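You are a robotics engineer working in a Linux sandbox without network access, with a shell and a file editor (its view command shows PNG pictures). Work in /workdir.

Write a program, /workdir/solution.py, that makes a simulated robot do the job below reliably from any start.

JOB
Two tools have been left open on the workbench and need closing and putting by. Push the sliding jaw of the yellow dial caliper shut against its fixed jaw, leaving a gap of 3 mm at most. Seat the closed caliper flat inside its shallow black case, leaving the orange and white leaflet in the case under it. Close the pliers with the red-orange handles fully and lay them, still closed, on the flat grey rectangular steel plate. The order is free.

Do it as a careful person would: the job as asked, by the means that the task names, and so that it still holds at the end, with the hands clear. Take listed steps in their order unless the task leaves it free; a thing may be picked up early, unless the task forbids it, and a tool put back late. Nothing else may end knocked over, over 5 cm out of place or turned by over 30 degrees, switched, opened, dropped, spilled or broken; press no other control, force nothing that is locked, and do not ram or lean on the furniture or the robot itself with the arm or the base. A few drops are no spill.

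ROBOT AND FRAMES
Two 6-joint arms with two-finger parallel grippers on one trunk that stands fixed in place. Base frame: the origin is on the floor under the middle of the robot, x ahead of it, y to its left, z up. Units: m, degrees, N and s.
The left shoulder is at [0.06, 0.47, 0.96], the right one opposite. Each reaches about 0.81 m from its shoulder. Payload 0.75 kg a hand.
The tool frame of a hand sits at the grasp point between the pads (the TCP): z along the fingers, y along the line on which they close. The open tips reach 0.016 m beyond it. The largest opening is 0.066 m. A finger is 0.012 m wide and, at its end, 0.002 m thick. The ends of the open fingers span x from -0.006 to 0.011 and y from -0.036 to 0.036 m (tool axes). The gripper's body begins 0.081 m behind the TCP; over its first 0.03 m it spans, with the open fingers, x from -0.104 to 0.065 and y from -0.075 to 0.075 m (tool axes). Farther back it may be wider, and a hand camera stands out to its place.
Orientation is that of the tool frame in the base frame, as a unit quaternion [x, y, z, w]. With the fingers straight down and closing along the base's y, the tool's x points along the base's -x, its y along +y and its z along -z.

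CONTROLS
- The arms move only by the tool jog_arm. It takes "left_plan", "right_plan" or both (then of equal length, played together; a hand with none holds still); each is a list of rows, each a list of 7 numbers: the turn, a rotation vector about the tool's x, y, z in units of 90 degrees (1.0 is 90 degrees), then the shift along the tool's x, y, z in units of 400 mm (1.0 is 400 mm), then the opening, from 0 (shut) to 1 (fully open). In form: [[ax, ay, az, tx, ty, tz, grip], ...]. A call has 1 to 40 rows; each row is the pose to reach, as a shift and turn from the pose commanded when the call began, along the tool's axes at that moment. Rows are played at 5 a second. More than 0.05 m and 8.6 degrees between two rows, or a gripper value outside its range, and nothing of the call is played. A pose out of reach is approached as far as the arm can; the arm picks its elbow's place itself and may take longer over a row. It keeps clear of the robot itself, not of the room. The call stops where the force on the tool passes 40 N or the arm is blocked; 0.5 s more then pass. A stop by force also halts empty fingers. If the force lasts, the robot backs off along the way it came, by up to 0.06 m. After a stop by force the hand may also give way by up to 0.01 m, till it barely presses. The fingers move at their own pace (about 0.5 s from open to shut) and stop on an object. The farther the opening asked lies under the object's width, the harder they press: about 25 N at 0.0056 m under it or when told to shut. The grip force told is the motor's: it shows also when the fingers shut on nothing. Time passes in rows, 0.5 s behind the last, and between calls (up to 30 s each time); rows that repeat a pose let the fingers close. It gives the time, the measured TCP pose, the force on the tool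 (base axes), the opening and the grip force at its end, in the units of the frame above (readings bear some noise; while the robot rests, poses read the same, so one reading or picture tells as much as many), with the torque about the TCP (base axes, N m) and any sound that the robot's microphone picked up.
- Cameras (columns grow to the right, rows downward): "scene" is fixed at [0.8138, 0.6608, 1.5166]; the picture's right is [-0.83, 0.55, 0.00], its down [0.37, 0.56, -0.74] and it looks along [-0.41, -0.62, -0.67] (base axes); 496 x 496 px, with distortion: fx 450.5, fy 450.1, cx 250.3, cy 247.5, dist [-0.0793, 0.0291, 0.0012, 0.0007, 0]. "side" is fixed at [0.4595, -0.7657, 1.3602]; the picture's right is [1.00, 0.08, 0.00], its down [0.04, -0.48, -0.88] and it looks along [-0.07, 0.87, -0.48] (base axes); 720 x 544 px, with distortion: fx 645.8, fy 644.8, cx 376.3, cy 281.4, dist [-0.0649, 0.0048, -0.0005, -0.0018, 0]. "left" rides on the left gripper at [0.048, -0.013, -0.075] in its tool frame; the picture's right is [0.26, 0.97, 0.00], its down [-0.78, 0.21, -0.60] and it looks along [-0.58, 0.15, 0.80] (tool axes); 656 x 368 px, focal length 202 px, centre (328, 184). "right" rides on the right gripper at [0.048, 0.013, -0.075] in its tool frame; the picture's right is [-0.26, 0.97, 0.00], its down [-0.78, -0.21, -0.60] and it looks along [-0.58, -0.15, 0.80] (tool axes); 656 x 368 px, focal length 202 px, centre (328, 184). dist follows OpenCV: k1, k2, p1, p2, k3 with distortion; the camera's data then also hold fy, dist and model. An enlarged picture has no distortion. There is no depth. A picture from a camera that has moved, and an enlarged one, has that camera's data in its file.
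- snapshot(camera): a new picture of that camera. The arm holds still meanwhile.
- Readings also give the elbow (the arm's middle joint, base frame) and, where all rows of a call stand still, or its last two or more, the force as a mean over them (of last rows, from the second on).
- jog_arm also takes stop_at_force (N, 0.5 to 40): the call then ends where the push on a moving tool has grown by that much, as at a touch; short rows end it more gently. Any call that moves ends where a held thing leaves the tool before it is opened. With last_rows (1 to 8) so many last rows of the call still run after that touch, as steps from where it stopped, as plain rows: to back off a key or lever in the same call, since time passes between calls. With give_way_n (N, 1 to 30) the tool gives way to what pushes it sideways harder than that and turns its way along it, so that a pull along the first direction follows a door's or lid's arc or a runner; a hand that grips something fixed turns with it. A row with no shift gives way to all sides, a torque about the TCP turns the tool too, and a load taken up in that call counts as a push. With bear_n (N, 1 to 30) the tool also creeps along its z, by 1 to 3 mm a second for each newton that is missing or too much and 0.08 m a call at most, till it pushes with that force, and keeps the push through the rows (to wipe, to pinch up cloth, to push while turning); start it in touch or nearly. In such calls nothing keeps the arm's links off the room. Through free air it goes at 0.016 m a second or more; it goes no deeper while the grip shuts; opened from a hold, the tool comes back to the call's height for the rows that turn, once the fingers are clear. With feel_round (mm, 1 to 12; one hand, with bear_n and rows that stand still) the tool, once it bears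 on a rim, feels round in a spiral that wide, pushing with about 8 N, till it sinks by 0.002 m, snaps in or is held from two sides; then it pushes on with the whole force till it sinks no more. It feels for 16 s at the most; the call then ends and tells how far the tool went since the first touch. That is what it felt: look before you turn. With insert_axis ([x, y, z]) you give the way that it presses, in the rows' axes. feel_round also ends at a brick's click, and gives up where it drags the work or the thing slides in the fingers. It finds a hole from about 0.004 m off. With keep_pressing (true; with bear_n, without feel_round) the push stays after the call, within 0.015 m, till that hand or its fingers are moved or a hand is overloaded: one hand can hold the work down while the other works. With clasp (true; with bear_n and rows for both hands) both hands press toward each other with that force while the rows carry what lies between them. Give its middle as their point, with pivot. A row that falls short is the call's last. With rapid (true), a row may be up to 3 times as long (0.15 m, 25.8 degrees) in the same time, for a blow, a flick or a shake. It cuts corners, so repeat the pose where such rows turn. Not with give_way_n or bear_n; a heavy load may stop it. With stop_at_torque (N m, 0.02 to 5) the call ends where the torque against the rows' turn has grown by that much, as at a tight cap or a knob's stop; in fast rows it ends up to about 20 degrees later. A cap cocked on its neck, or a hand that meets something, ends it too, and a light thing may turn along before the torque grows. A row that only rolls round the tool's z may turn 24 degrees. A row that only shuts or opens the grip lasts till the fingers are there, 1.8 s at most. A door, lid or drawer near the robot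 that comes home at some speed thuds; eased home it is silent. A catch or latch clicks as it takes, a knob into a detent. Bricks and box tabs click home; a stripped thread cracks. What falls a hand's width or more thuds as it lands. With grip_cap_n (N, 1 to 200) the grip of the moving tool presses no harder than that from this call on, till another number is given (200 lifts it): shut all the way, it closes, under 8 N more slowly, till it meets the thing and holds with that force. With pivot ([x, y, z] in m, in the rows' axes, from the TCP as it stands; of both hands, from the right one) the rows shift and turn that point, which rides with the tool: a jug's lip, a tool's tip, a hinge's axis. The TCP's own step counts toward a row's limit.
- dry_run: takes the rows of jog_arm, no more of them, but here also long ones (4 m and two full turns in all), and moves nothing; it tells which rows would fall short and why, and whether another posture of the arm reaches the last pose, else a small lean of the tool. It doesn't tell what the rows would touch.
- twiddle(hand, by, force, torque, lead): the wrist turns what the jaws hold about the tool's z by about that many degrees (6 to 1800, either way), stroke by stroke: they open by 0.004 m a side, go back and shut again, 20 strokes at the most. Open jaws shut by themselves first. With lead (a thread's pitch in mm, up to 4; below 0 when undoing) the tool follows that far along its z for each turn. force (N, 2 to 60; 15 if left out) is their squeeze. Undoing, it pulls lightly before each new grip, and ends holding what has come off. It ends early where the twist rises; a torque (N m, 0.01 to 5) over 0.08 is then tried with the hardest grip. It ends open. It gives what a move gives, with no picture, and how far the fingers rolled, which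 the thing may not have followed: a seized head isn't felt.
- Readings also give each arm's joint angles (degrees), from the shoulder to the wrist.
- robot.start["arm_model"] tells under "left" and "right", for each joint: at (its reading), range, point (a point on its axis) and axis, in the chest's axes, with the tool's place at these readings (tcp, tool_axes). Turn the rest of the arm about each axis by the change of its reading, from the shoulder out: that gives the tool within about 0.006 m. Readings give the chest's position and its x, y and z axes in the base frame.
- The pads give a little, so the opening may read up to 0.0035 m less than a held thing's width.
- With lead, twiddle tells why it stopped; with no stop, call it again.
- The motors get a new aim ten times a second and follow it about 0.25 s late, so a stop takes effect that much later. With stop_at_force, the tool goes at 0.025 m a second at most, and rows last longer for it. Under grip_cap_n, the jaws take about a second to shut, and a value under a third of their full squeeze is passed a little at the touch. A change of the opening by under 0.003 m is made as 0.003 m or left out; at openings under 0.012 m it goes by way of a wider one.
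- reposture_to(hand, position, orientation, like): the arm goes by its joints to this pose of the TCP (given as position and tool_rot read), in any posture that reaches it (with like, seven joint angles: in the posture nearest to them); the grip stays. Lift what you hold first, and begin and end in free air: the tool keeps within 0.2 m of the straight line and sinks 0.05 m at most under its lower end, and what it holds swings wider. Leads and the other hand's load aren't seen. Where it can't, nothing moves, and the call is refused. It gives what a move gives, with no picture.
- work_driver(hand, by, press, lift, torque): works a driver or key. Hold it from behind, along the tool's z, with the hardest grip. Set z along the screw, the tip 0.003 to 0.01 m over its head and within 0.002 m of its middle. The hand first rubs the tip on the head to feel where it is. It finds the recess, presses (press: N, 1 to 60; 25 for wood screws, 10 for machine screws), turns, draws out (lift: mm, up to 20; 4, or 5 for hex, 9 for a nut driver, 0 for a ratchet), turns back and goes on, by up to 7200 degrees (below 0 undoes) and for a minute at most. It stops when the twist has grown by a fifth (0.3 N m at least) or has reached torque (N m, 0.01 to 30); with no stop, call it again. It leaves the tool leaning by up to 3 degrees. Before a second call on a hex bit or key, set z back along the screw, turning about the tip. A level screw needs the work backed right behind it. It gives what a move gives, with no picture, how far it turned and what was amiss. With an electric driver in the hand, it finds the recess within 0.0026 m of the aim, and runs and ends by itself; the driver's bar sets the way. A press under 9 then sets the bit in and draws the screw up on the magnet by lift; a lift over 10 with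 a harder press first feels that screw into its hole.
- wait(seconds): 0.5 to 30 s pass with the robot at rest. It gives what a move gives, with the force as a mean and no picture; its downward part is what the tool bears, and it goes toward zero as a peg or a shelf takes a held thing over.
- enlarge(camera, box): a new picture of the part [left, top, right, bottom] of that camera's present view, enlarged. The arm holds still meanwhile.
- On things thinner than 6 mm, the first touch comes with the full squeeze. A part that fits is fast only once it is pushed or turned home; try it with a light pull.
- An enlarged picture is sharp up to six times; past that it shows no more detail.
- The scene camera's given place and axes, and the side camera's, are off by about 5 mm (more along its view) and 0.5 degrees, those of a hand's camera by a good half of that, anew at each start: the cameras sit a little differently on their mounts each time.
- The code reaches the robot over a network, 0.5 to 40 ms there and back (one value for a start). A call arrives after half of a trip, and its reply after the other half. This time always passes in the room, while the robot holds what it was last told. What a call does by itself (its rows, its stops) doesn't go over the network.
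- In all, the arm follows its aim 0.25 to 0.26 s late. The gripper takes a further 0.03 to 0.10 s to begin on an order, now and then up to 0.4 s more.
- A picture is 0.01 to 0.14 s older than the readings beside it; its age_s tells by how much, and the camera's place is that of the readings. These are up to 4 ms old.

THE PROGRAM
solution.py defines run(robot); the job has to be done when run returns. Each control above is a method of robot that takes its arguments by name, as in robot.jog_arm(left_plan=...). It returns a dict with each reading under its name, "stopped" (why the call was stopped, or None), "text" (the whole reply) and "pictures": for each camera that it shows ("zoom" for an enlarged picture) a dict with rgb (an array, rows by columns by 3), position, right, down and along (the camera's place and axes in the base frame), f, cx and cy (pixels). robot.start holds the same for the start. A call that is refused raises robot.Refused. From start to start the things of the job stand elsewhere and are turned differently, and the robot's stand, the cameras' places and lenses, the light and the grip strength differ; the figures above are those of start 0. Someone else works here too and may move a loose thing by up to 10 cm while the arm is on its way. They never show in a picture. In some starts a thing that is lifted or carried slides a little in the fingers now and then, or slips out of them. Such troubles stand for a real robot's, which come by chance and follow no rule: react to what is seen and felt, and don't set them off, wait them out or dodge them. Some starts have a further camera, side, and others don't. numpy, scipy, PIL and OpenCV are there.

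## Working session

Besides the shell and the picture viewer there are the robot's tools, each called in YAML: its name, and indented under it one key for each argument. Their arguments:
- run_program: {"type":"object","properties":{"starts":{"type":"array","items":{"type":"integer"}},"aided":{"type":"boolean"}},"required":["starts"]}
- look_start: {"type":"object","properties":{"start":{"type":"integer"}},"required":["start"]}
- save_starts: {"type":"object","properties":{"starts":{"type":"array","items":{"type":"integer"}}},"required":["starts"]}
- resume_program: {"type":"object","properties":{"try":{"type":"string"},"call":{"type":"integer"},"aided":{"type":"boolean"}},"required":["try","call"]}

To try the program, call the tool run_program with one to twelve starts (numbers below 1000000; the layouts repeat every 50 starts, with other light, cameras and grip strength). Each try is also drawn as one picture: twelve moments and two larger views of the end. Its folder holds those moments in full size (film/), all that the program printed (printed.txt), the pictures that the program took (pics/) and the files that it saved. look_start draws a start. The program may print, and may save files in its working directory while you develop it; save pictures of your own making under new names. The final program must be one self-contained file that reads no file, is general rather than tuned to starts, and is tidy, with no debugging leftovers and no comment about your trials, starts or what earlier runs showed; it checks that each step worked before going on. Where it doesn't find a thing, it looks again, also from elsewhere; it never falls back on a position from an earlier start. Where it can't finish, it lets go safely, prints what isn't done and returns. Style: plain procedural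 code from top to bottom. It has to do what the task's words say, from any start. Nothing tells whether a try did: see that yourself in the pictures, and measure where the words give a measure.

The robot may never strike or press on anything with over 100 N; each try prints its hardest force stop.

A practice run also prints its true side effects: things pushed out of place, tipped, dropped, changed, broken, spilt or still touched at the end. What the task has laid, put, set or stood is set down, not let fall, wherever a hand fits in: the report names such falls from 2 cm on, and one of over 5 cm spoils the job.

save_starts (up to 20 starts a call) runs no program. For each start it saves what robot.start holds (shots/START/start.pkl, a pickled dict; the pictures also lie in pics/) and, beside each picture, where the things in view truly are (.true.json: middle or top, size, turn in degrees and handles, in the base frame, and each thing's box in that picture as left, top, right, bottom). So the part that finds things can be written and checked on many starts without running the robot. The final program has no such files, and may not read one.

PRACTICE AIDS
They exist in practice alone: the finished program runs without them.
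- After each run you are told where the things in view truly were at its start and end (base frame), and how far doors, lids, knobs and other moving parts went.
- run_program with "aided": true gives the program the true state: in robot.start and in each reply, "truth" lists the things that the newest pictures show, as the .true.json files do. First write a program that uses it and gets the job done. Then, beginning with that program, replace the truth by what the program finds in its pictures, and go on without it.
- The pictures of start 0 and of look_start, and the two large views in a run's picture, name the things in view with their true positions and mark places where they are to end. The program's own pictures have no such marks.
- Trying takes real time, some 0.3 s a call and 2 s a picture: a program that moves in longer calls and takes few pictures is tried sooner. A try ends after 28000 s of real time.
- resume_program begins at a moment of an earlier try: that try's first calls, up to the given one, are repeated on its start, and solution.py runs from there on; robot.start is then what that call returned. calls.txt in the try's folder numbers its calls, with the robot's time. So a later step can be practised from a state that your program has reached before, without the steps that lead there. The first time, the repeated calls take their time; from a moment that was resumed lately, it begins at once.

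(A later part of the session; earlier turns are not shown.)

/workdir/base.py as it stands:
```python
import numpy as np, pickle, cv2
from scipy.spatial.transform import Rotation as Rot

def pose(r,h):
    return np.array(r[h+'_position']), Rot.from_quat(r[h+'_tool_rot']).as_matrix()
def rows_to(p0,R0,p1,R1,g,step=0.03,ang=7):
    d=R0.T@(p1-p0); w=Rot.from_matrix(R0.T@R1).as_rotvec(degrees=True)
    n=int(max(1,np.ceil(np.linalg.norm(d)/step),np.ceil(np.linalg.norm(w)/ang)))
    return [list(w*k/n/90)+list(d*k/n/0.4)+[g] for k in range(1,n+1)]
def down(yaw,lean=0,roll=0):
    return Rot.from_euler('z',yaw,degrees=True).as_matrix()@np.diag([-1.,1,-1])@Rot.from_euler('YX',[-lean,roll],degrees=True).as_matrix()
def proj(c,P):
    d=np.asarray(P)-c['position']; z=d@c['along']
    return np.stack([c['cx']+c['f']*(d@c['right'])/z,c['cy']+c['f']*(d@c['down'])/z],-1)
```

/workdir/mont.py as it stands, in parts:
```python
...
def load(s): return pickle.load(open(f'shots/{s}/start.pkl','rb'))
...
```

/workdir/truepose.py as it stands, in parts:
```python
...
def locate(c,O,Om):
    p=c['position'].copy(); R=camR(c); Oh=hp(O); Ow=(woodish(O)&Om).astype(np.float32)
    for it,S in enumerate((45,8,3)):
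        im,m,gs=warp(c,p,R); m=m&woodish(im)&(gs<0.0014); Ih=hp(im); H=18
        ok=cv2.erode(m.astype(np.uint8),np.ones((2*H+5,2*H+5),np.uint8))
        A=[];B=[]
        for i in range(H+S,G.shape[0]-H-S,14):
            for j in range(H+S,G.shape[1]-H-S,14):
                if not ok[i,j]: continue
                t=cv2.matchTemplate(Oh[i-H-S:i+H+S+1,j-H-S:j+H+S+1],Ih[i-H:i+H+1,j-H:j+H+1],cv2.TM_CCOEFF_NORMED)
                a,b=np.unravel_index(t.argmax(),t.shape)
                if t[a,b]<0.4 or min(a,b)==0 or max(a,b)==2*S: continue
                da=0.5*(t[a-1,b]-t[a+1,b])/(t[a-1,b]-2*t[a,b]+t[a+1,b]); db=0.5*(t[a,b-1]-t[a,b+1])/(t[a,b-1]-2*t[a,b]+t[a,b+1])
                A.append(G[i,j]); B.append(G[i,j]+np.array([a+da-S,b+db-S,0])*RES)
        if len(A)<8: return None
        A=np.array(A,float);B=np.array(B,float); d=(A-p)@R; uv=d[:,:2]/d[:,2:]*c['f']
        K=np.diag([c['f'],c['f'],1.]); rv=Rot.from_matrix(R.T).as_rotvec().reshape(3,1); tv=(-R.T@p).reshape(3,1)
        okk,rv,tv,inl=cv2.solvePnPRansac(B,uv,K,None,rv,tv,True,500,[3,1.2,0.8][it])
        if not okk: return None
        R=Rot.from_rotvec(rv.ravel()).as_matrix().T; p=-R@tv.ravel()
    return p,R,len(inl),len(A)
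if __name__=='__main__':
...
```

View /workdir/v/a.png

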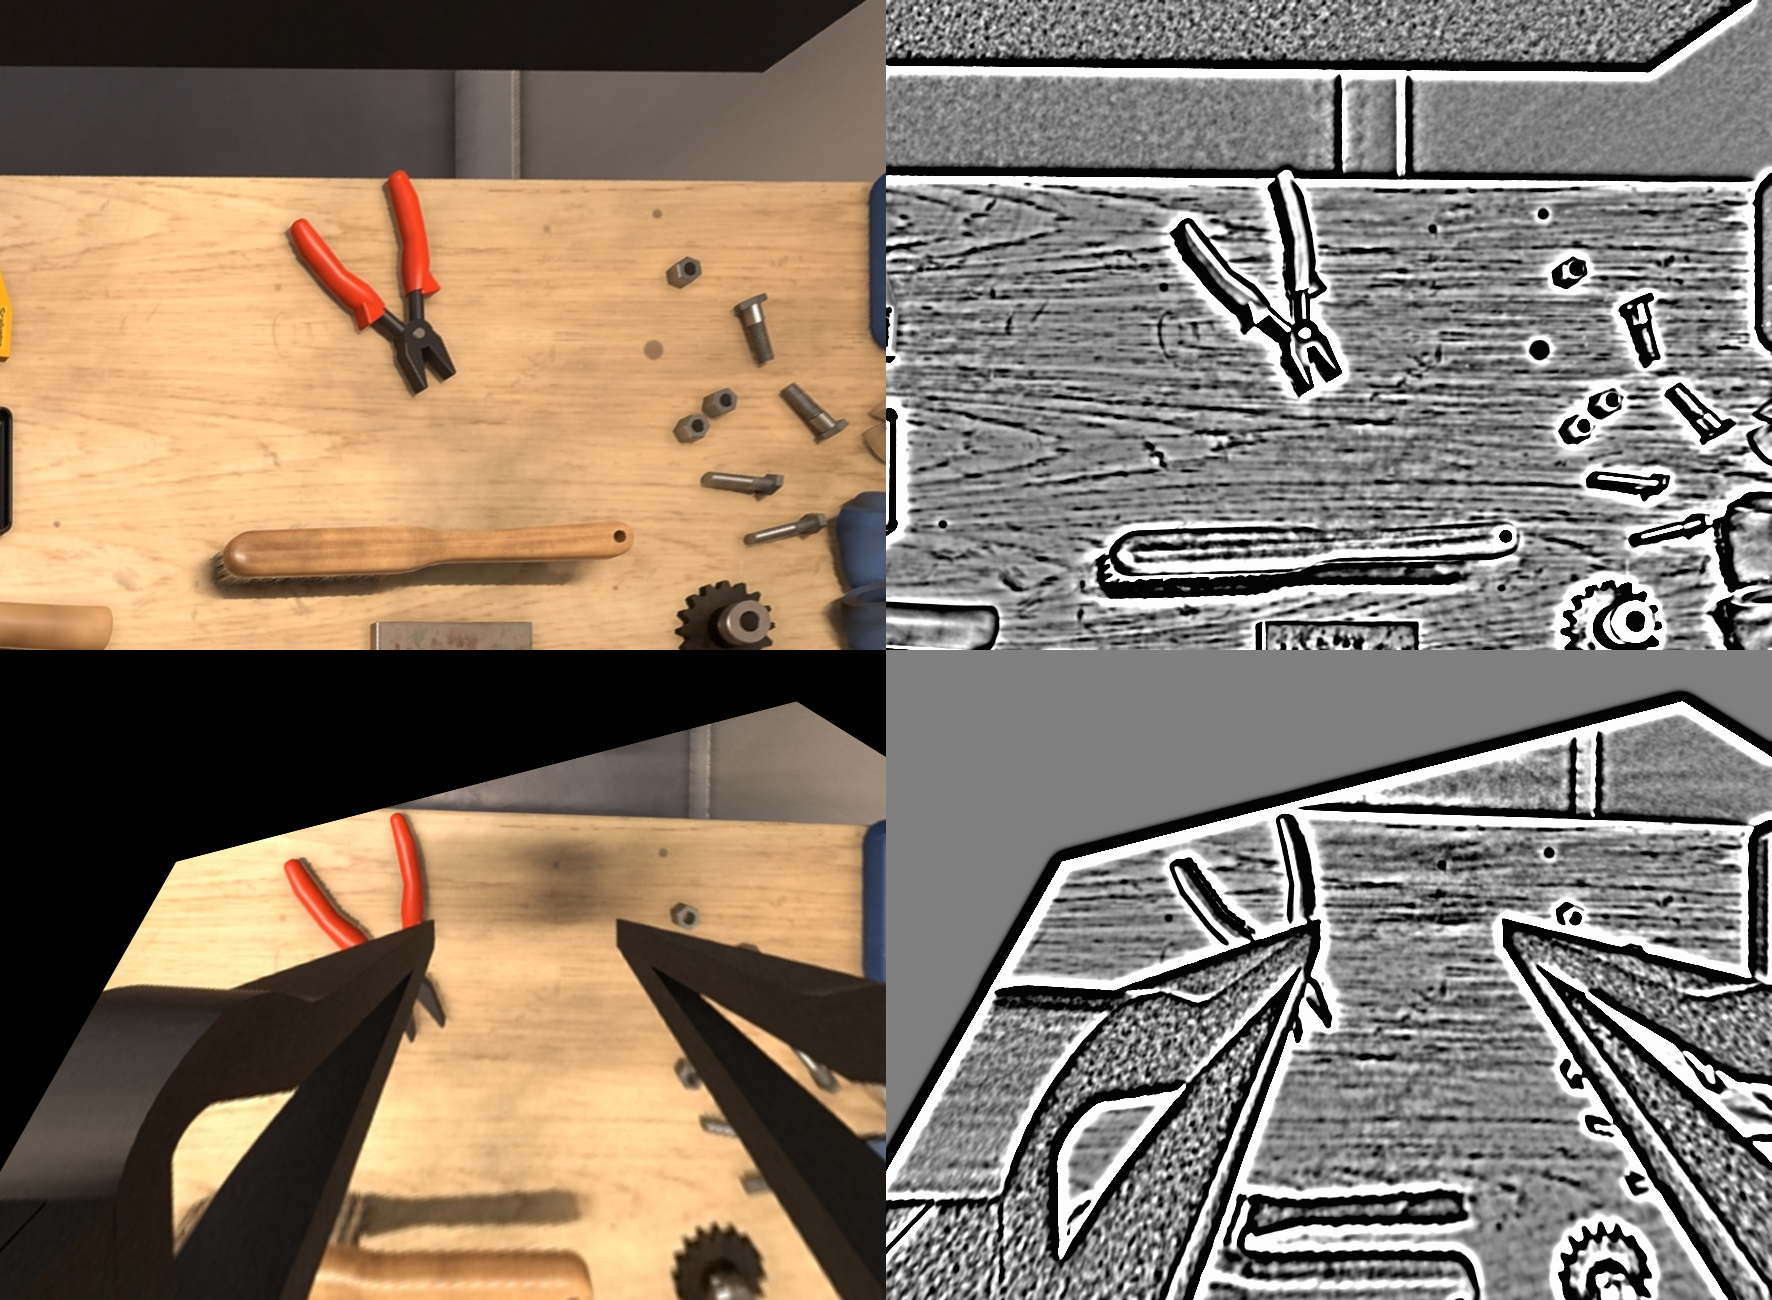

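```bash
cd /workdir; python3 - <<'E'
s=open('truepose.py').read()
a=s.index("        K=np.diag"); b=s.index("    return p,R,len(inl)")
s=s[:a]+"""        Hm,inl=cv2.findHomography(A[:,:2]*1000,B[:,:2]*1000,cv2.RANSAC,[2,1,0.7][it])
        if Hm is None: return None
        inl=np.nonzero(inl.ravel())[0]
        def f(x):
            d=(B[inl]-p-x[:3])@(Rot.from_rotvec(x[3:]).as_matrix()@R); return (d[:,:2]/d[:,2:]*c['f']-uv[inl]).ravel()
        o=least_squares(f,np.zeros(6),loss='soft_l1',f_scale=0.5); x=o.x; p=p+x[:3]; R=Rot.from_rotvec(x[3:]).as_matrix()@R
"""+s[b:].replace("len(inl),len(A)","len(inl),(len(A),round(float(np.std(o.fun)),2))")
open('truepose.py','w').write(s)
E
python3 truepose.py runs/004_start2 runs/004_start10
```

```text
right [ 0.36 -0.25  0.97] dTCP [14.1  6.  -5.2] rot base [1.9 0.8 1.8] tool [-1.9  0.8 -1.8] 313 (318, 0.36)
right [ 0.36 -0.25  0.92] dTCP [15.4  5.4 -5.1] rot base [1.6 1.  1.4] tool [-1.6  1.  -1.4] 193 (202, 0.35)
right [ 0.36 -0.1   0.91] dTCP [15.3  3.9 -4.8] rot base [1.4 1.5 1.8] tool [-1.4  1.5 -1.8] 267 (291, 0.42)
right [ 0.36 -0.1   0.92] dTCP [15.4  6.3 -5.4] rot base [1.4 1.7 1.7] tool [-1.7 -1.4 -1.7] 218 (257, 0.26)
right [ 0.36 -0.1   0.91] dTCP [18.3  8.5 -2.7] rot base [1.6 0.2 1.3] tool [-0.7 -1.6 -1.1] 191 (200, 0.2)
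right [0.38 0.05 0.94] dTCP [17.8  6.7 -3.2] rot base [1.4 0.4 1.9] tool [-1.2 -1.4 -1.5] 210 (222, 0.28)
right [ 0.52 -0.15  0.92] dTCP [16.1  7.9 -1.3] rot base [ 2.1 -0.2  1.6] tool [-0.5 -2.  -1.6] 175 (192, 0.23)
right [ 0.52 -0.15  0.94] dTCP [14.   6.1 -5.1] rot base [1.9 1.2 2.3] tool [-1.2 -1.9 -2.3] 223 (263, 0.22)
right [ 0.52 -0.15  0.93] dTCP [13.9  3.3 -4. ] rot base [1.8 1.3 2.4] tool [-1.9  1.3 -2.4] 67 (104, 0.32)
right [ 0.52 -0.15  0.93] dTCP [11.4  3.4 -5. ] rot base [1.6 0.7 2.5] tool [ 0.1  1.8 -2.5] 117 (140, 0.4)
right [ 0.38 -0.15  0.92] dTCP [12.5  3.9 -5.5] rot base [1.2 1.  1.7] tool [ 0.5  1.4 -1.7] 163 (177, 0.22)
right [ 0.38 -0.15  0.93] dTCP [13.9  6.6 -3. ] rot base [ 1.7 -0.3  1.4] tool [-0.3  1.5 -1.6] 180 (189, 0.32)
left [0.38 0.3  0.97] dTCP [16.3  5.6 -6.5] rot base [ 0.9 -0.5  3.8] tool [-1.  -0.5 -3.8] 423 (463, 0.46)
left [0.38 0.3  0.92] dTCP [16.1  5.1 -6.1] rot base [ 0.9 -0.4  3.7] tool [-0.9 -0.4 -3.7] 399 (433, 0.57)
left [0.38 0.12 0.92] dTCP [16.2  4.9 -6.1] rot base [ 0.8 -0.9  3.9] tool [-0.7 -0.9 -3.9] 306 (342, 0.53)
left [0.38 0.12 0.91] dTCP [18.9  1.6 -1.8] rot base [-2.4 -0.8  2.7] tool [ 0.4 -0.7 -3.6] 241 (275, 0.44)
left [0.38 0.12 0.93] dTCP [13.1 -0.6 -6.5] rot base [0.2 2.4 2.4] tool [ 0.4  0.7 -3.3] 136 (155, 0.37)
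left [0.38 0.25 0.91] dTCP [12.5 -0.1 -7. ] rot base [0.6 2.6 2.6] tool [ 0.6  1.  -3.5] 230 (259, 0.43)
left [0.38 0.25 0.95] dTCP [19.1  2.2 -2.4] rot base [-2.3 -0.6  2.5] tool [ 0.4 -0.6 -3.3] 412 (466, 0.42)
left [0.38 0.25 0.93] dTCP [18.3  6.8 -3. ] rot base [ 0.  -3.8  2.9] tool [ 1.2 -1.3 -4.4] 320 (350, 0.32)
left [0.45 0.25 1.01] dTCP [17.8  3.1 -3.2] rot base [-1.5  0.4  3. ] tool [-0.4 -0.  -3.4] 288 (349, 0.3)
left [0.67 0.28 1.02] dTCP [15.   4.2 -3.9] rot base [-1.5  0.6  3.2] tool [-0.6  0.1 -3.5] 81 (109, 0.23)
left [0.68 0.28 0.94] dTCP [15.   3.4 -4.3] rot base [-1.4  0.5  2.9] tool [-0.5  0.1 -3.3] 86 (118, 0.43)
right [ 0.36 -0.26  0.97] dTCP [13.5 -7.6 -0.4] rot base [ 2.1 -0.  -0.1] tool [-2.1 -0.   0.1] 286 (315, 0.28)
right [ 0.36 -0.25  0.92] dTCP [14.1 -7.8  0.1] rot base [ 2.   0.1 -0.3] tool [-2.   0.2  0.3] 226 (246, 0.43)
right [ 0.36 -0.1   0.92] dTCP [14.6 -9.2 -0.1] rot base [ 2.1  0.6 -0.1] tool [-2.1  0.6  0.1] 173 (200, 0.56)
right [ 0.36 -0.1   0.92] dTCP [10.9  0.5 -0.3] rot base [2.  0.9 0. ] tool [-0.9 -2.  -0. ] 269 (274, 0.24)
right [ 0.36 -0.1   0.91] dTCP [13.2 -0.7  4.7] rot base [ 1.8 -0.1 -0.6] tool [ 0.3 -1.9  0.5] 149 (150, 0.13)
right [0.38 0.05 0.94] dTCP [13.2 -2.4  5.6] rot base [1.9 0.4 0.2] tool [-0.4 -1.9 -0. ] 282 (295, 0.3)
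right [ 0.52 -0.15  0.92] dTCP [11.9 -2.1  6.7] rot base [ 1.6 -0.4 -0.1] tool [ 0.4 -1.6 -0.1] 104 (106, 0.13)
right [ 0.52 -0.15  0.94] dTCP [11.2 -0.4  0.9] rot base [1.8 0.6 0.7] tool [-0.6 -1.8 -0.7] 202 (223, 0.34)
right [ 0.52 -0.15  0.93] dTCP [14.3 -9.7  0. ] rot base [2.2 0.2 0.4] tool [-2.2  0.2 -0.4] 133 (154, 0.26)
right [ 0.52 -0.15  0.93] dTCP [  6.8 -14.3  -0.7] rot base [ 1.9 -0.   0.6] tool [-0.7  1.7 -0.6] 168 (178, 0.19)
right [ 0.38 -0.15  0.92] dTCP [  7.2 -13.    0.6] rot base [ 2.   0.3 -0.1] tool [-0.4  2.   0. ] 320 (326, 0.23)
right [ 0.38 -0.15  0.93] dTCP [  9.2 -13.   -0.6] rot base [ 1.8 -0.4 -0.7] tool [-1.2  1.6  0.3] 259 (260, 0.22)
left [0.38 0.3  0.97] dTCP [11.5 -9.1  1.8] rot base [1.4 0.7 1.6] tool [-1.4  0.7 -1.6] 376 (413, 0.38)
left [0.38 0.3  0.92] dTCP [12.3 -9.3  1.8] rot base [1.6 0.8 1.7] tool [-1.6  0.8 -1.7] 363 (413, 0.4)
left [0.38 0.12 0.91] dTCP [12.  -5.4  3.1] rot base [1.9 0.6 1.7] tool [-1.9  0.6 -1.7] 381 (451, 0.44)
left [0.38 0.12 0.91] dTCP [13.2 -5.1  2.4] rot base [ 0.7 -0.6  2.4] tool [-1.9 -0.5 -1.6] 361 (390, 0.44)
left [0.38 0.12 0.93] dTCP [10.6 -7.8  1.4] rot base [0.7 2.2 0.6] tool [ 1.3  1.1 -1.8] 360 (381, 0.26)
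left [0.38 0.25 0.91] dTCP [ 11.4 -11.3   3. ] rot base [0.2 2.4 0.7] tool [ 1.5  0.6 -1.9] 117 (148, 0.37)
left [0.38 0.25 0.95] dTCP [14.  -6.7  0.5] rot base [ 0.6 -0.4  2.5] tool [-2.  -0.4 -1.6] 521 (565, 0.32)
left [0.38 0.25 0.93] dTCP [ 12.2 -11.2   4.1] rot base [ 1.4 -0.8  2.4] tool [-1.1 -1.6 -2.1] 247 (285, 0.24)
left [0.45 0.25 1.  ] dTCP [10.6 -7.1 -2.2] rot base [0.4 0.8 2. ] tool [-1.3  0.9 -1.5] 476 (529, 0.24)
left [0.67 0.28 1.02] dTCP [ 7.2 -9.4 -6.3] rot base [0.2 0.9 2. ] tool [-1.2  0.9 -1.6] 145 (169, 0.25)
left [0.68 0.28 0.94] dTCP [ 7.2 -9.3 -2.8] rot base [0.  1.3 1.8] tool [-0.8  1.2 -1.7] 119 (140, 0.21)
```

```bash
cd /workdir; cat > fiterr.py <<'E'
import numpy as np,pickle,sys
from scipy.spatial.transform import Rotation as Rot
from scipy.optimize import least_squares
from base import pose
np.set_printoptions(precision=1,suppress=True,linewidth=160)
def fk(m,q):
    R=np.eye(3);t=np.zeros(3);ax=[];pt=[]
    for i in range(7):
        a=np.array(m['axis'][i]);p=np.array(m['point'][i])
        if i==2: continue
        ax.append(R@a);pt.append(R@p+t+[0,0,.96])
        Ri=Rot.from_rotvec(a/np.linalg.norm(a)*np.radians(q[i]-m['at'][i])).as_matrix()
        t=R@(p-Ri@p)+t;R=R@Ri
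    return R@m['tcp']+t+[0,0,.96],R@np.array(m['tool_axes']).T,np.array(ax),np.array(pt)
if __name__=='__main__':
 for run in sys.argv[1:]:
  D=pickle.load(open(run+'/true.pkl','rb')); L=pickle.load(open(run+'/log.pkl','rb')); AM=L[0][2]['arm_model']
  print('fk err',max(np.abs(fk(AM[h],r[h+'_joint angles'])[0]-pose(r,h)[0]).max() for h,r,_,_ in D)*1000)
  for mode in ('tool','tool+joints','tool+joints+force'):
    def f(x,pri=True):
        out=[]
        for h,r,tp,tR in D:
            k=6+(h=='left')*18; p,R=pose(r,h); _,_,ax,pt=fk(AM[h],r[h+'_joint angles'])
            dp=x[:3]+np.cross(np.radians(x[3:6]),p-[.45,0,.86])*1000+R@x[k:k+3]; dw=x[3:6]+R@x[k+3:k+6]
            if 'joints' in mode:
                dq=x[k+6:k+12].copy()
                if 'force' in mode:
                    F=np.array(r[h+'_wrist_force']);M=np.array(r[h+'_moment']); tau=((np.cross(p-pt,F)+M)*ax).sum(1); dq=dq+tau*x[k+12:k+18]
                dp=dp+np.radians(dq)@np.cross(ax,p-pt)*1000; dw=dw+dq@ax
            out.append(np.r_[(tp-p)*1000-dp,(Rot.from_matrix(tR@R.T).as_rotvec(degrees=True)-dw)*3])
        out=np.array(out)
        return np.r_[out.ravel(),x*np.r_[[.1]*3,[1]*3,([.1]*3+[.2]*3+[.3]*12)*2]] if pri else out
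    o=least_squares(f,np.zeros(42)); x=o.x; r=f(x,False)
    print(mode,'rms',r[:,:3].std(0),r[:,3:].std(0)/3,'max',np.abs(r[:,:3]).max()); print('  W',x[:6],'\n  R',x[6:24],'\n  L',x[24:])
E
python3 fiterr.py runs/004_start2 runs/004_start10
```

```text
fk err 0.7097109691952541
tool rms [1.3 1.7 1.8] [0.5 0.6 0.3] max 3.869788022929213
  W [13.5  7.5 -3.8  1.   0.4  0. ] 
  R [-0.9 -1.9 -1.6 -0.5  0.1 -1.8  0.   0.   0.  -0.  -0.  -0.   0.  -0.   0.   0.   0.   0. ] 
  L [-1.3 -2.1  6.   0.6 -0.7 -3.8  0.   0.   0.   0.   0.   0.   0.   0.   0.   0.   0.   0. ]
tool+joints rms [0.7 0.3 0.4] [0.1 0.2 0.1] max 1.2887064977925746
  W [13.1  4.5 -3.1 -0.  -0.1  0.1] 
  R [-1.  -1.5  3.9 -0.2 -0.2 -2.  -0.8  0.1 -0.6  2.1  0.5 -0.9 -0.   0.  -0.  -0.  -0.  -0. ] 
  L [-1.5 -0.4  3.8  0.4  0.2 -3.1  0.3  0.2 -0.6 -1.4  0.4  1.4  0.   0.   0.   0.   0.   0. ]
tool+joints+force rms [0.7 0.4 0.4] [0.1 0.2 0.1] max 1.2651823680842185
  W [13.1  4.5 -3.1 -0.  -0.1  0.1] 
  R [-1.1 -1.5  3.9 -0.2 -0.2 -2.  -0.8  0.1 -0.6  2.1  0.5 -0.9 -0.   0.  -0.  -0.1  0.   0.4] 
  L [-1.6 -0.5  3.8  0.4  0.2 -3.2  0.3  0.2 -0.6 -1.4  0.4  1.4 -0.   0.   0.  -0.1  0.   0.1]
fk err 0.6082874999279453
tool rms [1.9 1.9 2.4] [0.3 0.5 0.5] max 5.835761945054552
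  W [ 8.8 -5.2 -2.6  1.2  0.6 -0.4] 
  R [-6.5 -2.8 -6.  -0.4 -0.3 -0.5  0.   0.  -0.   0.  -0.   0.   0.  -0.   0.   0.  -0.  -0. ] 
  L [ 0.8 -0.8  1.3 -0.4 -0.3 -2.4  0.   0.   0.   0.   0.   0.   0.   0.   0.   0.   0.   0. ]
tool+joints rms [0.8 0.8 1.1] [0.2 0.2 0.1] max 3.133060580950262
  W [ 10.8 -13.9  -2.8  -0.1  -0.   -0.6] 
  R [-6.4 -2.9 -0.5 -0.2 -0.  -0.7  0.1 -0.1 -0.3  1.8 -0.7 -0.3 -0.  -0.  -0.   0.  -0.  -0. ] 
  L [ 0.3  0.7 -5.2 -0.4 -0.3 -1.3 -0.3  0.4 -0.6 -0.5  1.9  1.   0.   0.   0.   0.   0.   0. ]
tool+joints+force rms [0.8 0.7 1. ] [0.2 0.2 0.1] max 2.3279694097154406
  W [ 10.5 -13.3  -3.2  -0.1   0.1  -0.6] 
  R [-6.5 -3.  -0.7 -0.2 -0.  -0.7  0.  -0.2 -0.2  1.7 -0.7 -0.3  0.  -0.   0.   0.2  0.   0.1] 
  L [ 0.4  0.5 -5.1 -0.5 -0.3 -1.5 -0.2  0.4 -0.7 -0.5  2.   0.8 -0.1  0.   0.   0.  -0.  -1.5]
```

```bash
cd /workdir; python3 - <<'E'
import pickle,numpy as np,cv2
from scipy.spatial.transform import Rotation as Rot
out=[]
for h in ('left','right'):
    ims=[pickle.load(open(f'shots/{s}/start.pkl','rb'))['pictures'][h]['rgb'] for s in range(40)]
    m=np.mean([(i.max(-1)<60) for i in ims],0)
    im=cv2.resize((m*255).astype(np.uint8),None,fx=1.3,fy=1.3); im=np.repeat(im[...,None],3,2)
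    s=pickle.load(open(f'shots/0/start.pkl','rb')); c=s['pictures'][h]; R=Rot.from_quat(s[h+'_tool_rot']).as_matrix(); p=np.array(s[h+'_position'])
    print(h,R.T@(c['position']-p),R.T@c['right'],R.T@c['down'],R.T@c['along'])
    for x in (-.006,.006,.011):
        for y in (-.033,.033):
            d=p+R@[x,y,.016]-c['position']; u=np.array([c['cx']+c['f']*(d@c['right'])/(d@c['along']),c['cy']+c['f']*(d@c['down'])/(d@c['along'])])*1.3
            cv2.circle(im,tuple(u.astype(int)),2,(0,0,255),-1)
    out.append(im)
cv2.imwrite('v/a.png',np.hstack(out))
E
```

```text
left [ 0.04730133 -0.01339867 -0.07503359] [ 0.25686246  0.96646246 -0.0029139 ] [-0.77655034  0.20454966 -0.596014  ] [-0.57543716  0.15536284  0.8029909 ]
right [ 0.04799743  0.01300514 -0.07431503] [-2.56419283e-01  9.66638566e-01  4.41407172e-04] [-0.77571664 -0.20556673 -0.59658217] [-0.57651231 -0.15337539  0.80255308]
```

View /workdir/v/a.png

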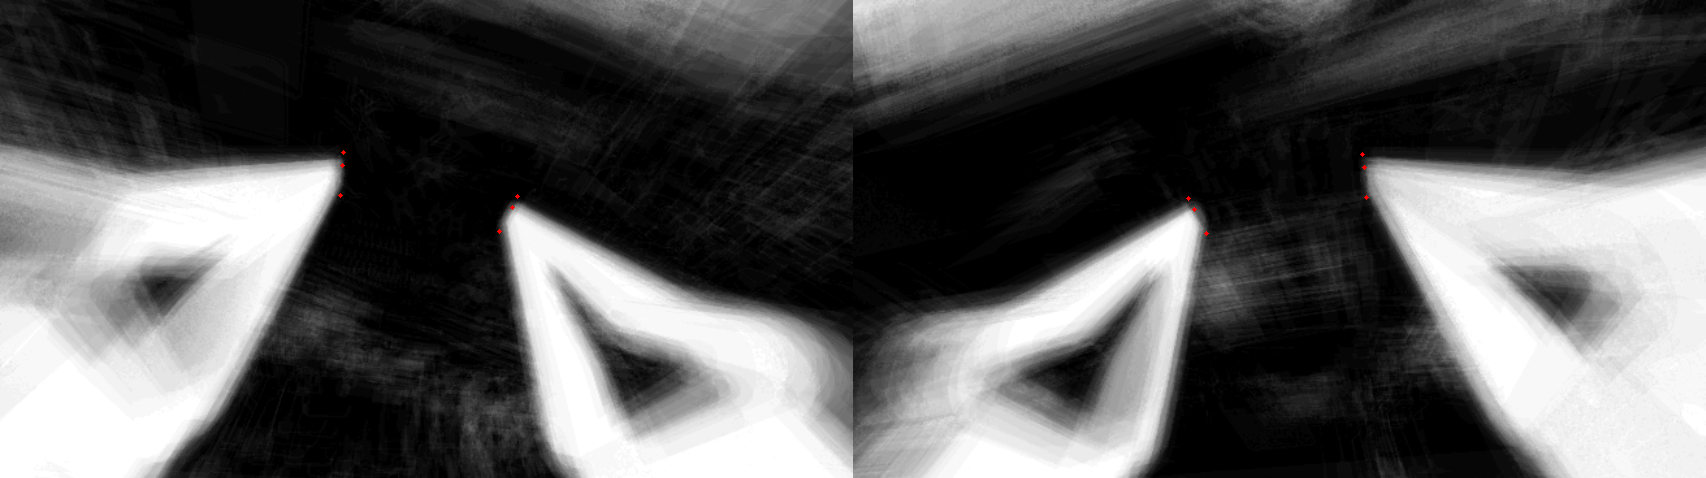

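```bash
cd /workdir; cat > stic.py <<'E'
import numpy as np,pickle,sys,re
from fiterr import *
from base import *
def ik(m,p,R,q):
    q=np.array(q,float)
    for _ in range(30):
        p0,R0,ax,pt=fk(m,q); e=np.r_[p-p0,Rot.from_matrix(R@R0.T).as_rotvec()]
        J=np.vstack([np.cross(ax,p0-pt).T,ax.T]); d=np.degrees(np.linalg.solve(J,e)); q[[0,1,3,4,5,6]]+=np.clip(d,-10,10)
    return q
I=[0,1,3,4,5,6]
np.set_printoptions(precision=2)
for run in sys.argv[1:]:
    L=pickle.load(open(run+'/log.pkl','rb')); r0=L[0][2]; AM=r0['arm_model']
    T={'right':[([0.2,-0.3,1.1],down(30)),([0.36,-0.25,0.97],down(0)),([0.36,-0.25,0.92],down(0)),([0.36,-0.1,0.92],down(0)),([0.36,-0.1,0.92],down(90)),([0.36,-0.1,0.92],down(90,25)),([0.38,0.05,0.92],down(90,25)),
                ([0.52,-0.15,0.93],down(90,25)),([0.52,-0.15,0.93],down(90)),([0.52,-0.15,0.93],down(0)),([0.52,-0.15,0.93],down(-70)),([0.38,-0.15,0.93],down(-70)),([0.38,-0.15,0.93],down(-70,-20))],
       'left':[([0.2,0.25,1.1],down(-30)),([0.38,0.3,0.97],down(0)),([0.38,0.3,0.92],down(0)),([0.38,0.12,0.92],down(0)),([0.38,0.12,0.92],down(0,35)),([0.38,0.12,0.92],down(-80,35)),([0.38,0.25,0.92],down(-80,35)),
                ([0.38,0.25,0.94],down(0,35)),([0.38,0.25,0.93],down(70,35)),([0.45,0.25,1.02],down(-15,35)),([0.67,0.28,1.0],down(-15,35)),([0.68,0.28,0.94],down(-15,35))]}
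    lines=open(run+'/printed.txt').read().splitlines()
    for h in T:
        ls=[l for l in lines if l.startswith(h)]; S=[x[2] for x in L if x[0]=='snap' and x[1]==h]
        cp,cR=pose(r0,h); mp,mR=cp,cR; qp=np.array(r0[h+'_joint angles'])
        for k,(p,R) in enumerate(T[h]):
            cp=cp+cR@mR.T@(np.array(p)-mp); cR=cR@mR.T@R
            q=np.array(eval(ls[k][ls[k].rindex('['):]))
            if k==0: mp,mR=fk(AM[h],q)[:2]
            else:
                r=S[k-1]; mp,mR=pose(r,h); q2=np.array(r[h+'_joint angles']); qc=ik(AM[h],cp,cR,q2); qm=ik(AM[h],mp,mR,q2)
                _,_,ax,pt=fk(AM[h],q2);F=np.array(r[h+'_wrist_force']);M=np.array(r[h+'_moment']); tau=((np.cross(mp-pt,F)+M)*ax).sum(1)
                print(h[0],'mv',np.round((q2-qp)[I]).astype(int),'lag',(qc-qm)[I],'tau',tau,'creep',(q2-q)[I].round(1))
            qp=q
E
python3 stic.py runs/004_start2
```

```text
r mv [-14  29  -5   0 -24  14] lag [ 0.2   0.78 -0.25  0.03 -0.02  0.54] tau [ 0.62  0.73  4.33  0.13  2.85 -0.08] creep [-0.1  0.2 -0.2  0.  -0.2  0. ]
r mv [  0   4   5   0 -10   1] lag [ 0.21  0.93  0.16 -0.2   0.3   0.31] tau [ 0.64 -1.67 -1.34  0.25  0.19 -0.04] creep [ 0.   0.1  0.2  0.  -0.3  0. ]
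r mv [ 14  20 -27   0  10  14] lag [ 0.35  0.43 -0.04  0.37  0.41 -0.09] tau [-0.42  1.56  5.26 -0.23  3.12 -0.04] creep [ 0.1  0.3 -0.5  0.   0.2  0. ]
r mv [  0   0  -1   0   1 -90] lag [ 0.35 -0.46  0.53  0.52 -0.1  -0.29] tau [ 0.45 -0.31 -0.43  0.25 -0.17  0.04] creep [ 0.   0.   0.  -0.1  0.  -0.1]
r mv [ -7 -10  20  24 -25 -21] lag [ 0.05 -1.65  0.67  0.45 -0.22 -0.49] tau [-0.35  0.41 -4.57  0.42 -2.83 -0.07] creep [-0.1 -0.2  0.2  0.4 -0.2  0. ]
r mv [ 10  22 -42  -8  12  18] lag [ 0.25 -0.48  1.46  0.75 -0.81 -0.46] tau [ 1.    2.7   6.54 -0.3   4.62 -0.02] creep [ 0.   0.2 -0.5 -0.1  0.1  0. ]
r mv [-26  -4  10   8   6 -29] lag [ 0.07 -0.67  0.46  0.13 -0.1  -0.19] tau [ 0.59  0.91  1.86 -0.28  1.11 -0.01] creep [-0.1  0.   0.   0.   0.  -0.2]
r mv [  7  10 -26 -24  24  15] lag [ 0.57 -0.03  1.06 -0.38 -0.44  0.06] tau [ 0.27  3.27  6.56  0.13  5.35 -0.03] creep [ 0.1  0.2 -0.4 -0.2  0.2  0. ]
r mv [ 1  1 -1 -1  0 90] lag [ 0.38 -0.27  1.57 -0.05 -0.65  0.24] tau [ 0.08  0.31  2.07 -0.12  2.17 -0.04] creep [ 0.   0.1 -0.1  0.   0.   0. ]
r mv [ 0  0  0  0  0 70] lag [ 0.23 -0.72  1.91 -0.05 -0.91  0.19] tau [-0.3  -2.89 -3.01 -0.2  -1.53 -0.03] creep [0.  0.1 0.1 0.1 0.  0.1]
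r mv [ 10 -24  44   0 -19  11] lag [ 0.34 -2.01  1.25  0.19 -0.66 -0.13] tau [-0.33  0.32 -4.96 -0.07 -3.61 -0.02] creep [ 0.  -0.2  0.3  0.  -0.1  0.1]
r mv [ -8  -6   9  22 -10 -18] lag [ 0.06 -1.61  0.77  0.43 -0.1  -0.51] tau [-0.86 -0.29 -5.    0.4  -3.18 -0.03] creep [-0.1 -0.1  0.1  0.3 -0.1 -0.1]
l mv [-29  20   3   0 -23   0] lag [-0.2   0.57 -0.12 -0.2  -0.01 -0.13] tau [ 0.53  0.38  3.82  0.13  2.63 -0.08] creep [-0.1  0.2 -0.1  0.  -0.2  0.1]
l mv [ -1   5   4   0 -10   0] lag [-0.18  0.42  0.7  -0.32 -0.1  -0.26] tau [ 0.25 -1.5  -1.44  0.03  0.06 -0.07] creep [ 0.   0.1  0.2  0.  -0.2  0. ]
l mv [ 19  20 -28   0  10  19] lag [ 0.49  0.02  0.92  0.05 -0.53  0.03] tau [-0.58  1.04  4.64 -0.26  2.83 -0.01] creep [ 0.1  0.2 -0.5  0.   0.2  0.1]
l mv [ 13  -7  21 -40 -24  36] lag [ 0.47 -2.03  1.43 -0.44 -0.85  0.56] tau [ 0.72  0.81 -3.16 -0.41 -2.01  0.05] creep [ 0.1 -0.1  0.1 -0.4 -0.1  0.1]
l mv [ -21   -8    8   80  -12 -154] lag [-0.07  0.23  0.27  0.05  0.28 -0.48] tau [ 1.65  0.08  2.5  -0.2   1.5  -0.07] creep [ 0.   0.  -0.1  0.2  0.  -0.4]
l mv [-19  -7  13   5   8 -21] lag [-0.15 -1.09  0.09 -0.78  0.49  0.37] tau [-1.    1.43 -2.2   0.31 -2.15  0.02] creep [-0.2 -0.1  0.1 -0.2  0.1 -0.2]
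l mv [ 27  -8   2 -86  -5 166] lag [ 0.09  0.11  0.03  0.43  0.31 -1.1 ] tau [-1.29  0.34  3.51  0.48  1.63  0.04] creep [ 0.1  0.1 -0.1 -0.1  0.3  0.1]
l mv [  3  24 -31  11  45  52] lag [ 0.08  0.06  0.81  0.   -0.25  0.27] tau [-0.82  0.35  3.68  0.63  2.06 -0.06] creep [ 0.   0.1 -0.3  0.1  0.3  0.1]
l mv [-15 -21  13  14 -42 -98] lag [ 0.13 -1.56  0.17 -0.04  0.06 -0.32] tau [ 0.59  3.61  2.15  0.3   0.21 -0.03] creep [ 0.  -0.1 -0.1  0.1  0.  -0.3]
l mv [-17  36 -54  15  13 -26] lag [ 0.12 -0.51  1.28 -0.43 -0.8  -0.17] tau [ 0.13  0.17  2.07 -0.02  1.99 -0.01] creep [ 0.   0.  -0.1  0.  -0.4 -0.1]
l mv [  0   5   6  -1 -10   0] lag [-0.06 -0.21  1.04 -0.37 -0.39 -0.33] tau [-0.56 -2.24 -1.05 -0.05 -0.06  0.06] creep [ 0.   0.   0.  -0.2  0.   0. ]
```

```bash
cd /workdir; cat base.py > solution.py; cat >> solution.py <<'E'
def run(robot):
    log=[]; r=robot.start; rng=np.random.default_rng(0)
    h='right'; cp,cR=pose(r,h); log.append((cp,cR,r))
    def go(p,R,g=1):
        nonlocal r,cp,cR
        r=robot.jog_arm(right_plan=rows_to(cp,cR,np.array(p),R,g)); cp,cR=np.array(p),R
        r2=robot.wait(seconds=0.5); r3=robot.wait(seconds=2)
        for x in (r,r2,r3): x.pop('truth',None)
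        log.append((cp,cR,r,r2,r3))
    P=np.array([0.38,-0.15,0.97]); R=down(90,20)
    for k in range(8):
        go(P+rng.uniform(-.05,.05,3),Rot.from_rotvec(rng.uniform(-10,10,3),degrees=True).as_matrix()@R); go(P,R)
    for k in range(10): go(P+[0,0,-.002*k],R)
    for k in range(10): go(P+[0,0,-.018+.002*k],R)
    for k in range(12):
        go([rng.uniform(.3,.48),rng.uniform(-.25,-.08),rng.uniform(.93,1.0)],down(rng.uniform(-60,90),rng.uniform(0,25)))
    log.append(robot.dry_run(right_plan=[[0,0,0,-1,0,0,1]])['text'])
    pickle.dump(log,open('log.pkl','wb'))
E
cat > stic2.py <<'E'
import numpy as np,pickle,sys,re
from fiterr import *
from base import *
def ik(m,p,R,q):
    q=np.array(q,float)
    for _ in range(30):
        p0,R0,ax,pt=fk(m,q); e=np.r_[p-p0,Rot.from_matrix(R@R0.T).as_rotvec()]
        J=np.vstack([np.cross(ax,p0-pt).T,ax.T]); d=np.degrees(np.linalg.solve(J,e)); q[[0,1,3,4,5,6]]+=np.clip(d,-10,10)
    return q
I=[0,1,3,4,5,6]
np.set_printoptions(precision=2,sign=' ',floatmode='fixed')
L=pickle.load(open(sys.argv[1]+'/log.pkl','rb')); m=L[0][2]['arm_model']['right']; qp=np.array(L[0][2]['right_joint angles']); print(L[-1])
for cp,cR,r,r2,r3 in L[1:-1]:
    q=np.array(r3['right_joint angles']); qc=ik(m,cp,cR,q); qm=ik(m,*pose(r3,'right'),q)
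    print(np.round((qc-qp)[I]).astype(int),'lag',(qc-qm)[I],'mm',((pose(r3,'right')[0]-cp)*1000).round(1),np.round(np.linalg.norm(pose(r,'right')[0]-pose(r2,'right')[0])*1000,1),np.round(np.linalg.norm(pose(r3,'right')[0]-pose(r2,'right')[0])*1000,1)); qp=qc
E
```

```text
(no output)
```

run_program:
  starts: [2]
  aided: true

```text
start 2: the program ran to its end; ended at 231 s after 145 calls; force stops 0; side effects: none; picture: runs/005_start2/film.png
truly, at the start (base frame, m): caliper slide middle [0.375, -0.183, 0.866], slid to 0.06 (shut 0.0, open 0.135); dial caliper middle [0.364, -0.197, 0.863], turned -82.0 degrees; caliper case top [0.494, -0.219, 0.864], turned -90.0 degrees; pliers handle middle [0.405, 0.107, 0.866], turned to 30.0 degrees (shut 0.0, open 32.0); pliers middle [0.436, 0.085, 0.866], turned 58.0 degrees; steel plate middle [0.698, 0.23, 0.863], turned -109.0 degrees; wire brush middle [0.556, 0.17, 0.88], turned -88.0 degrees; caliper case middle [0.494, -0.219, 0.865], turned -90.0 degrees; instruction leaflet middle [0.502, -0.186, 0.864], its own corners [[0.54, -0.25, 0.864], [0.54, -0.123, 0.864], [0.464, -0.123, 0.864], [0.464, -0.25, 0.865]], 100% lying open; hammer middle [0.598, -0.19, 0.876], turned -93.0 degrees; bracket bolt middle [0.657, 0.052, 0.882], turned to 0.0 degrees (shut 0.0, open 200.0); clamp bracket middle [0.665, 0.05, 0.885], turned -107.0 degrees; big nut middle [0.35, 0.38, 0.864], turned -50.0 degrees; big nut middle [0.46, 0.385, 0.864], turned -90.0 degrees; big nut middle [0.442, 0.405, 0.864], turned -70.0 degrees; started screw middle [0.7, -0.24, 0.902], turned to 0.0 degrees (shut 0.0, open 1656.0)
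truly, at the end (base frame, m): caliper slide middle [0.378, -0.091, 0.866], slid to 0.06 (shut 0.0, open 0.135); dial caliper middle [0.366, -0.104, 0.863], turned -82.0 degrees; caliper case top [0.494, -0.219, 0.864], turned -90.0 degrees; pliers handle middle [0.405, 0.107, 0.866], turned to 30.0 degrees (shut 0.0, open 32.0); pliers middle [0.436, 0.085, 0.866], turned 58.0 degrees; steel plate middle [0.698, 0.23, 0.863], turned -109.0 degrees; caliper case middle [0.494, -0.219, 0.865], turned -90.0 degrees; instruction leaflet middle [0.502, -0.186, 0.864], its own corners [[0.54, -0.25, 0.864], [0.54, -0.123, 0.864], [0.464, -0.123, 0.864], [0.464, -0.25, 0.865]], 100% lying open; hammer middle [0.598, -0.19, 0.876], turned -93.0 degrees; wire brush middle [0.556, 0.17, 0.88], turned -88.0 degrees; started screw middle [0.7, -0.24, 0.902], turned to 0.0 degrees (shut 0.0, open 1656.0); pine batten middle [0.705, -0.18, 0.882], turned -95.0 degrees; started nail middle [0.71, -0.12, 0.911], slid to 0.0 (shut 0.0, open 0.024); bracket bolt middle [0.657, 0.052, 0.882], turned to 0.0 degrees (shut 0.0, open 200.0); cross screwdriver middle [0.575, -0.48, 0.875], turned 98.0 degrees; clamp bracket middle [0.665, 0.05, 0.885], turned -107.0 degrees
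truly, parts that move: caliper slide slides from 0 (shut) to 135 (open) mm: 60 at the start, 60 to 60 on the way, 60 at the end; pliers handle turns from 0 (shut) to 32 (open) degrees: 30 at the start, 30 to 30 on the way, 30 at the end; bracket bolt turns from 0 (shut) to 200 (open) degrees: 0 at the start, 0 to 0 on the way, 0 at the end; started screw turns from 0 (shut) to 1656 (open) degrees: 0 at the start, 0 to 0 on the way, 0 at the end; started nail slides from 0 (shut) to 24 (open) mm: 0 at the start, 0 to 0 on the way, 0 at the end
```

```bash
cd /workdir; python3 stic2.py $(ls -d runs/* | tail -1)
```

```text
right hand would fall short: row 1 (row 1: the arm is stretched; short by 0.239 m and 0.0 degrees; no clear posture reaches the last pose from here)
[  -5   12    8   13  -19 -106] lag [-0.05  0.56 -0.09  0.30 -0.09 -0.02] mm [-0.10 -0.80  3.70] 0.4 0.6
[  2 -10   7   4 -10   7] lag [ 0.13 -1.62  0.44  0.31 -0.29  0.05] mm [  2.10  -0.60 -10.70] 0.2 0.4
[-2  2 -2 10 -3  4] lag [-0.26  0.50  0.06  0.58 -0.36 -0.37] mm [-1.90 -0.20  3.40] 1.7 0.7
[  2  -2   2 -10   3  -4] lag [ 0.16 -1.36  0.28 -0.15  0.01 -0.12] mm [ 1.90  0.40 -8.90] 0.8 0.5
[ -7   6 -14  -2  19  -3] lag [-0.05  0.76 -0.51 -0.13  0.23 -0.16] mm [-1.90 -0.30  3.30] 1.1 0.6
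[  7  -6  14   2 -19   3] lag [ 0.18 -1.44  0.42  0.42 -0.33  0.03] mm [ 2.40 -1.30 -9.50] 0.4 0.2
[ 2  4  3 -4  1  1] lag [ 0.01  1.07 -0.49 -0.20  0.44  0.05] mm [-0.60  0.00  5.80] 1.8 0.9
[-2 -4 -3  4 -1 -1] lag [-0.13 -1.19 -0.60  0.26 -0.13 -0.00] mm [ -2.90  -1.90 -13.00] 1.2 0.9
[ -7  -2  -5  12   8 -10] lag [-0.28 -1.09 -0.54  0.32  0.03 -0.27] mm [ -2.00   0.20 -12.00] 1.7 1.3
[  7   2   5 -12  -8  10] lag [ 0.21  0.59 -0.27 -0.20  0.02  0.74] mm [-0.20 -1.50  3.30] 1.1 0.9
[-4  2  5  7 -9 -6] lag [-0.01  0.57  0.05  0.26 -0.02 -0.08] mm [ 0.60 -0.30  4.50] 1.3 0.9
[ 4 -2 -5 -7  9  6] lag [ 0.32 -1.31 -0.50 -0.14  0.10  0.23] mm [  0.00  -2.70 -12.90] 1.3 1.0
[  5   4 -15  -5  11  13] lag [ 0.43  0.65 -0.61 -0.19  0.27  0.44] mm [ 0.80 -3.30  2.10] 0.8 0.8
[ -5  -4  15   5 -11 -13] lag [ 0.03 -1.35 -0.07  0.09  0.13  0.29] mm [  0.50  -0.30 -11.00] 0.8 0.5
[ -5  -4   9   9 -11 -15] lag [-0.09 -1.43  0.45  0.32 -0.38 -0.30] mm [ 0.40  0.60 -9.10] 0.5 0.5
[ 5  4 -9 -9 11 15] lag [ 0.12  0.51 -0.25  0.10  0.23  0.08] mm [ 0.50 -1.30  2.60] 0.5 0.4
[ 0  0  0  0  0  0] lag [ 0.10  0.45 -0.15  0.10  0.17  0.21] mm [ 0.60 -1.00  2.70] 0.2 0.3
[ 0  0  0  0  0  0] lag [ 0.07  0.47  0.06  0.16 -0.03  0.01] mm [ 0.70 -0.70  3.90] 0.3 0.5
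[ 0  0  0  0  0  0] lag [ 0.00  0.67 -0.01  0.26  0.14 -0.17] mm [ 0.70 -0.50  5.00] 0.3 0.8
[ 0  0  0  0  0  0] lag [ 0.05  0.54  0.27  0.25 -0.04 -0.01] mm [ 1.50 -0.20  5.50] 0.3 0.8
[ 0  0  0  0  0  0] lag [ 0.06  0.52  0.41  0.27 -0.17 -0.04] mm [ 1.80 -0.10  6.10] 0.3 0.5
[ 0  0  0  0  0  0] lag [ 0.03  0.58  0.32  0.30 -0.11 -0.24] mm [ 1.50 -0.10  6.10] 0.4 0.7
[ 0  0  0  0  0  0] lag [ 0.03  0.60  0.38  0.31 -0.18 -0.25] mm [ 1.60 -0.10  6.50] 0.3 1.0
[ 0  0  0  0  0  0] lag [-0.02  0.71  0.27  0.40 -0.04 -0.16] mm [ 1.40 -0.10  6.70] 0.4 0.7
[ 0  0  0  0  0  0] lag [ 0.07  0.68  0.31  0.29 -0.22 -0.06] mm [ 1.40 -0.50  6.70] 0.4 0.8
[ 0  0  0  0  0  0] lag [ 0.02  0.77  0.12  0.37  0.03 -0.09] mm [ 1.30 -0.60  6.40] 0.4 0.9
[ 0  0  0  0  0  0] lag [ 0.08  0.64  0.06  0.23  0.05  0.05] mm [ 1.20 -0.70  5.20] 0.3 0.7
[ 0  0  0  0  0  0] lag [ 0.07  0.45 -0.07  0.21  0.25  0.13] mm [ 1.20 -0.70  3.10] 0.0 0.1
[ 0  0  0  0  0  0] lag [ 0.09  0.34 -0.29  0.11  0.31  0.17] mm [ 0.50 -1.10  1.10] 0.1 0.0
[ 0  0  0  0  0  0] lag [ 0.09  0.17 -0.38  0.03  0.20  0.22] mm [-0.30 -1.40 -0.70] 0.2 0.7
[ 0  0  0  0  0  0] lag [ 0.08  0.09 -0.40  0.04  0.21  0.14] mm [-0.40 -1.40 -1.50] 0.3 1.0
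[ 0  0  0  0  0  0] lag [ 0.04  0.00 -0.51  0.05  0.40  0.15] mm [-0.50 -1.20 -2.70] 0.4 0.7
[ 0  0  0  0  0  0] lag [ 0.02 -0.15 -0.38  0.08  0.31  0.10] mm [-0.30 -0.90 -3.20] 0.5 0.9
[ 0  0  0  0  0  0] lag [-0.00 -0.20 -0.41  0.08  0.28  0.17] mm [-0.60 -0.90 -3.80] 0.3 0.5
[ 0  0  0  0  0  0] lag [-0.00 -0.27 -0.28  0.12  0.12  0.13] mm [-0.50 -0.90 -3.80] 0.4 0.7
[ 0  0  0  0  0  0] lag [-0.03 -0.34 -0.28  0.14  0.20  0.03] mm [-0.40 -0.60 -4.30] 0.3 1.2
[ 26   4  -9 -40  16 152] lag [ 0.07  0.45 -0.14  0.20 -0.02  0.20] mm [ 0.70 -1.30  3.00] 0.6 0.5
[ -9 -17  31   4 -27 -35] lag [-0.26 -1.16  0.40  0.37 -0.14 -0.64] mm [ 0.50  1.80 -5.10] 1.3 0.5
[-15   4 -11  17  18  13] lag [ 0.07  0.77 -0.46  0.10  0.34  0.35] mm [-0.40 -1.30  2.60] 1.4 0.6
[  8  10 -14 -22   1  14] lag [ 0.08  0.86 -0.44 -0.17  0.21  0.18] mm [-1.20 -1.30  3.90] 1.2 0.6
[ -15  -11   12   33   -6 -134] lag [-0.17 -0.03 -0.40  0.15  0.37 -0.25] mm [-1.00  0.10 -2.30] 1.3 0.7
[  3  14 -14 -11 -18  54] lag [ 0.26  0.51 -0.30 -0.17 -0.16  0.63] mm [-0.40 -2.70  2.30] 0.7 0.8
[  1   6 -16  -3  23  19] lag [ 0.16  0.65 -0.43  0.12  0.34  0.09] mm [ 0.40 -2.00  3.50] 0.4 0.4
[ -3 -12  20  11 -19 -38] lag [-0.08 -1.34  0.15  0.07 -0.07  0.22] mm [  0.40   0.90 -10.40] 0.5 0.4
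[ 17   4 -12  -5  30 -19] lag [ 0.03  0.40 -0.10  0.19 -0.02 -0.13] mm [ 0.20 -1.10  2.50] 0.3 0.7
[  0  29 -46 -25  16 119] lag [-0.20  0.71 -0.82  0.05  0.48  0.01] mm [-1.70  0.60  2.60] 0.5 0.4
[ -4 -10  23   5 -18 -10] lag [-0.11 -2.17  0.84  0.11 -0.62 -0.07] mm [  0.20   1.10 -15.70] 0.7 0.5
[-11 -20  32   5 -26 -38] lag [ 0.10 -1.68  0.44 -0.16  0.01  0.05] mm [  1.90   1.00 -11.60] 1.4 0.4
```

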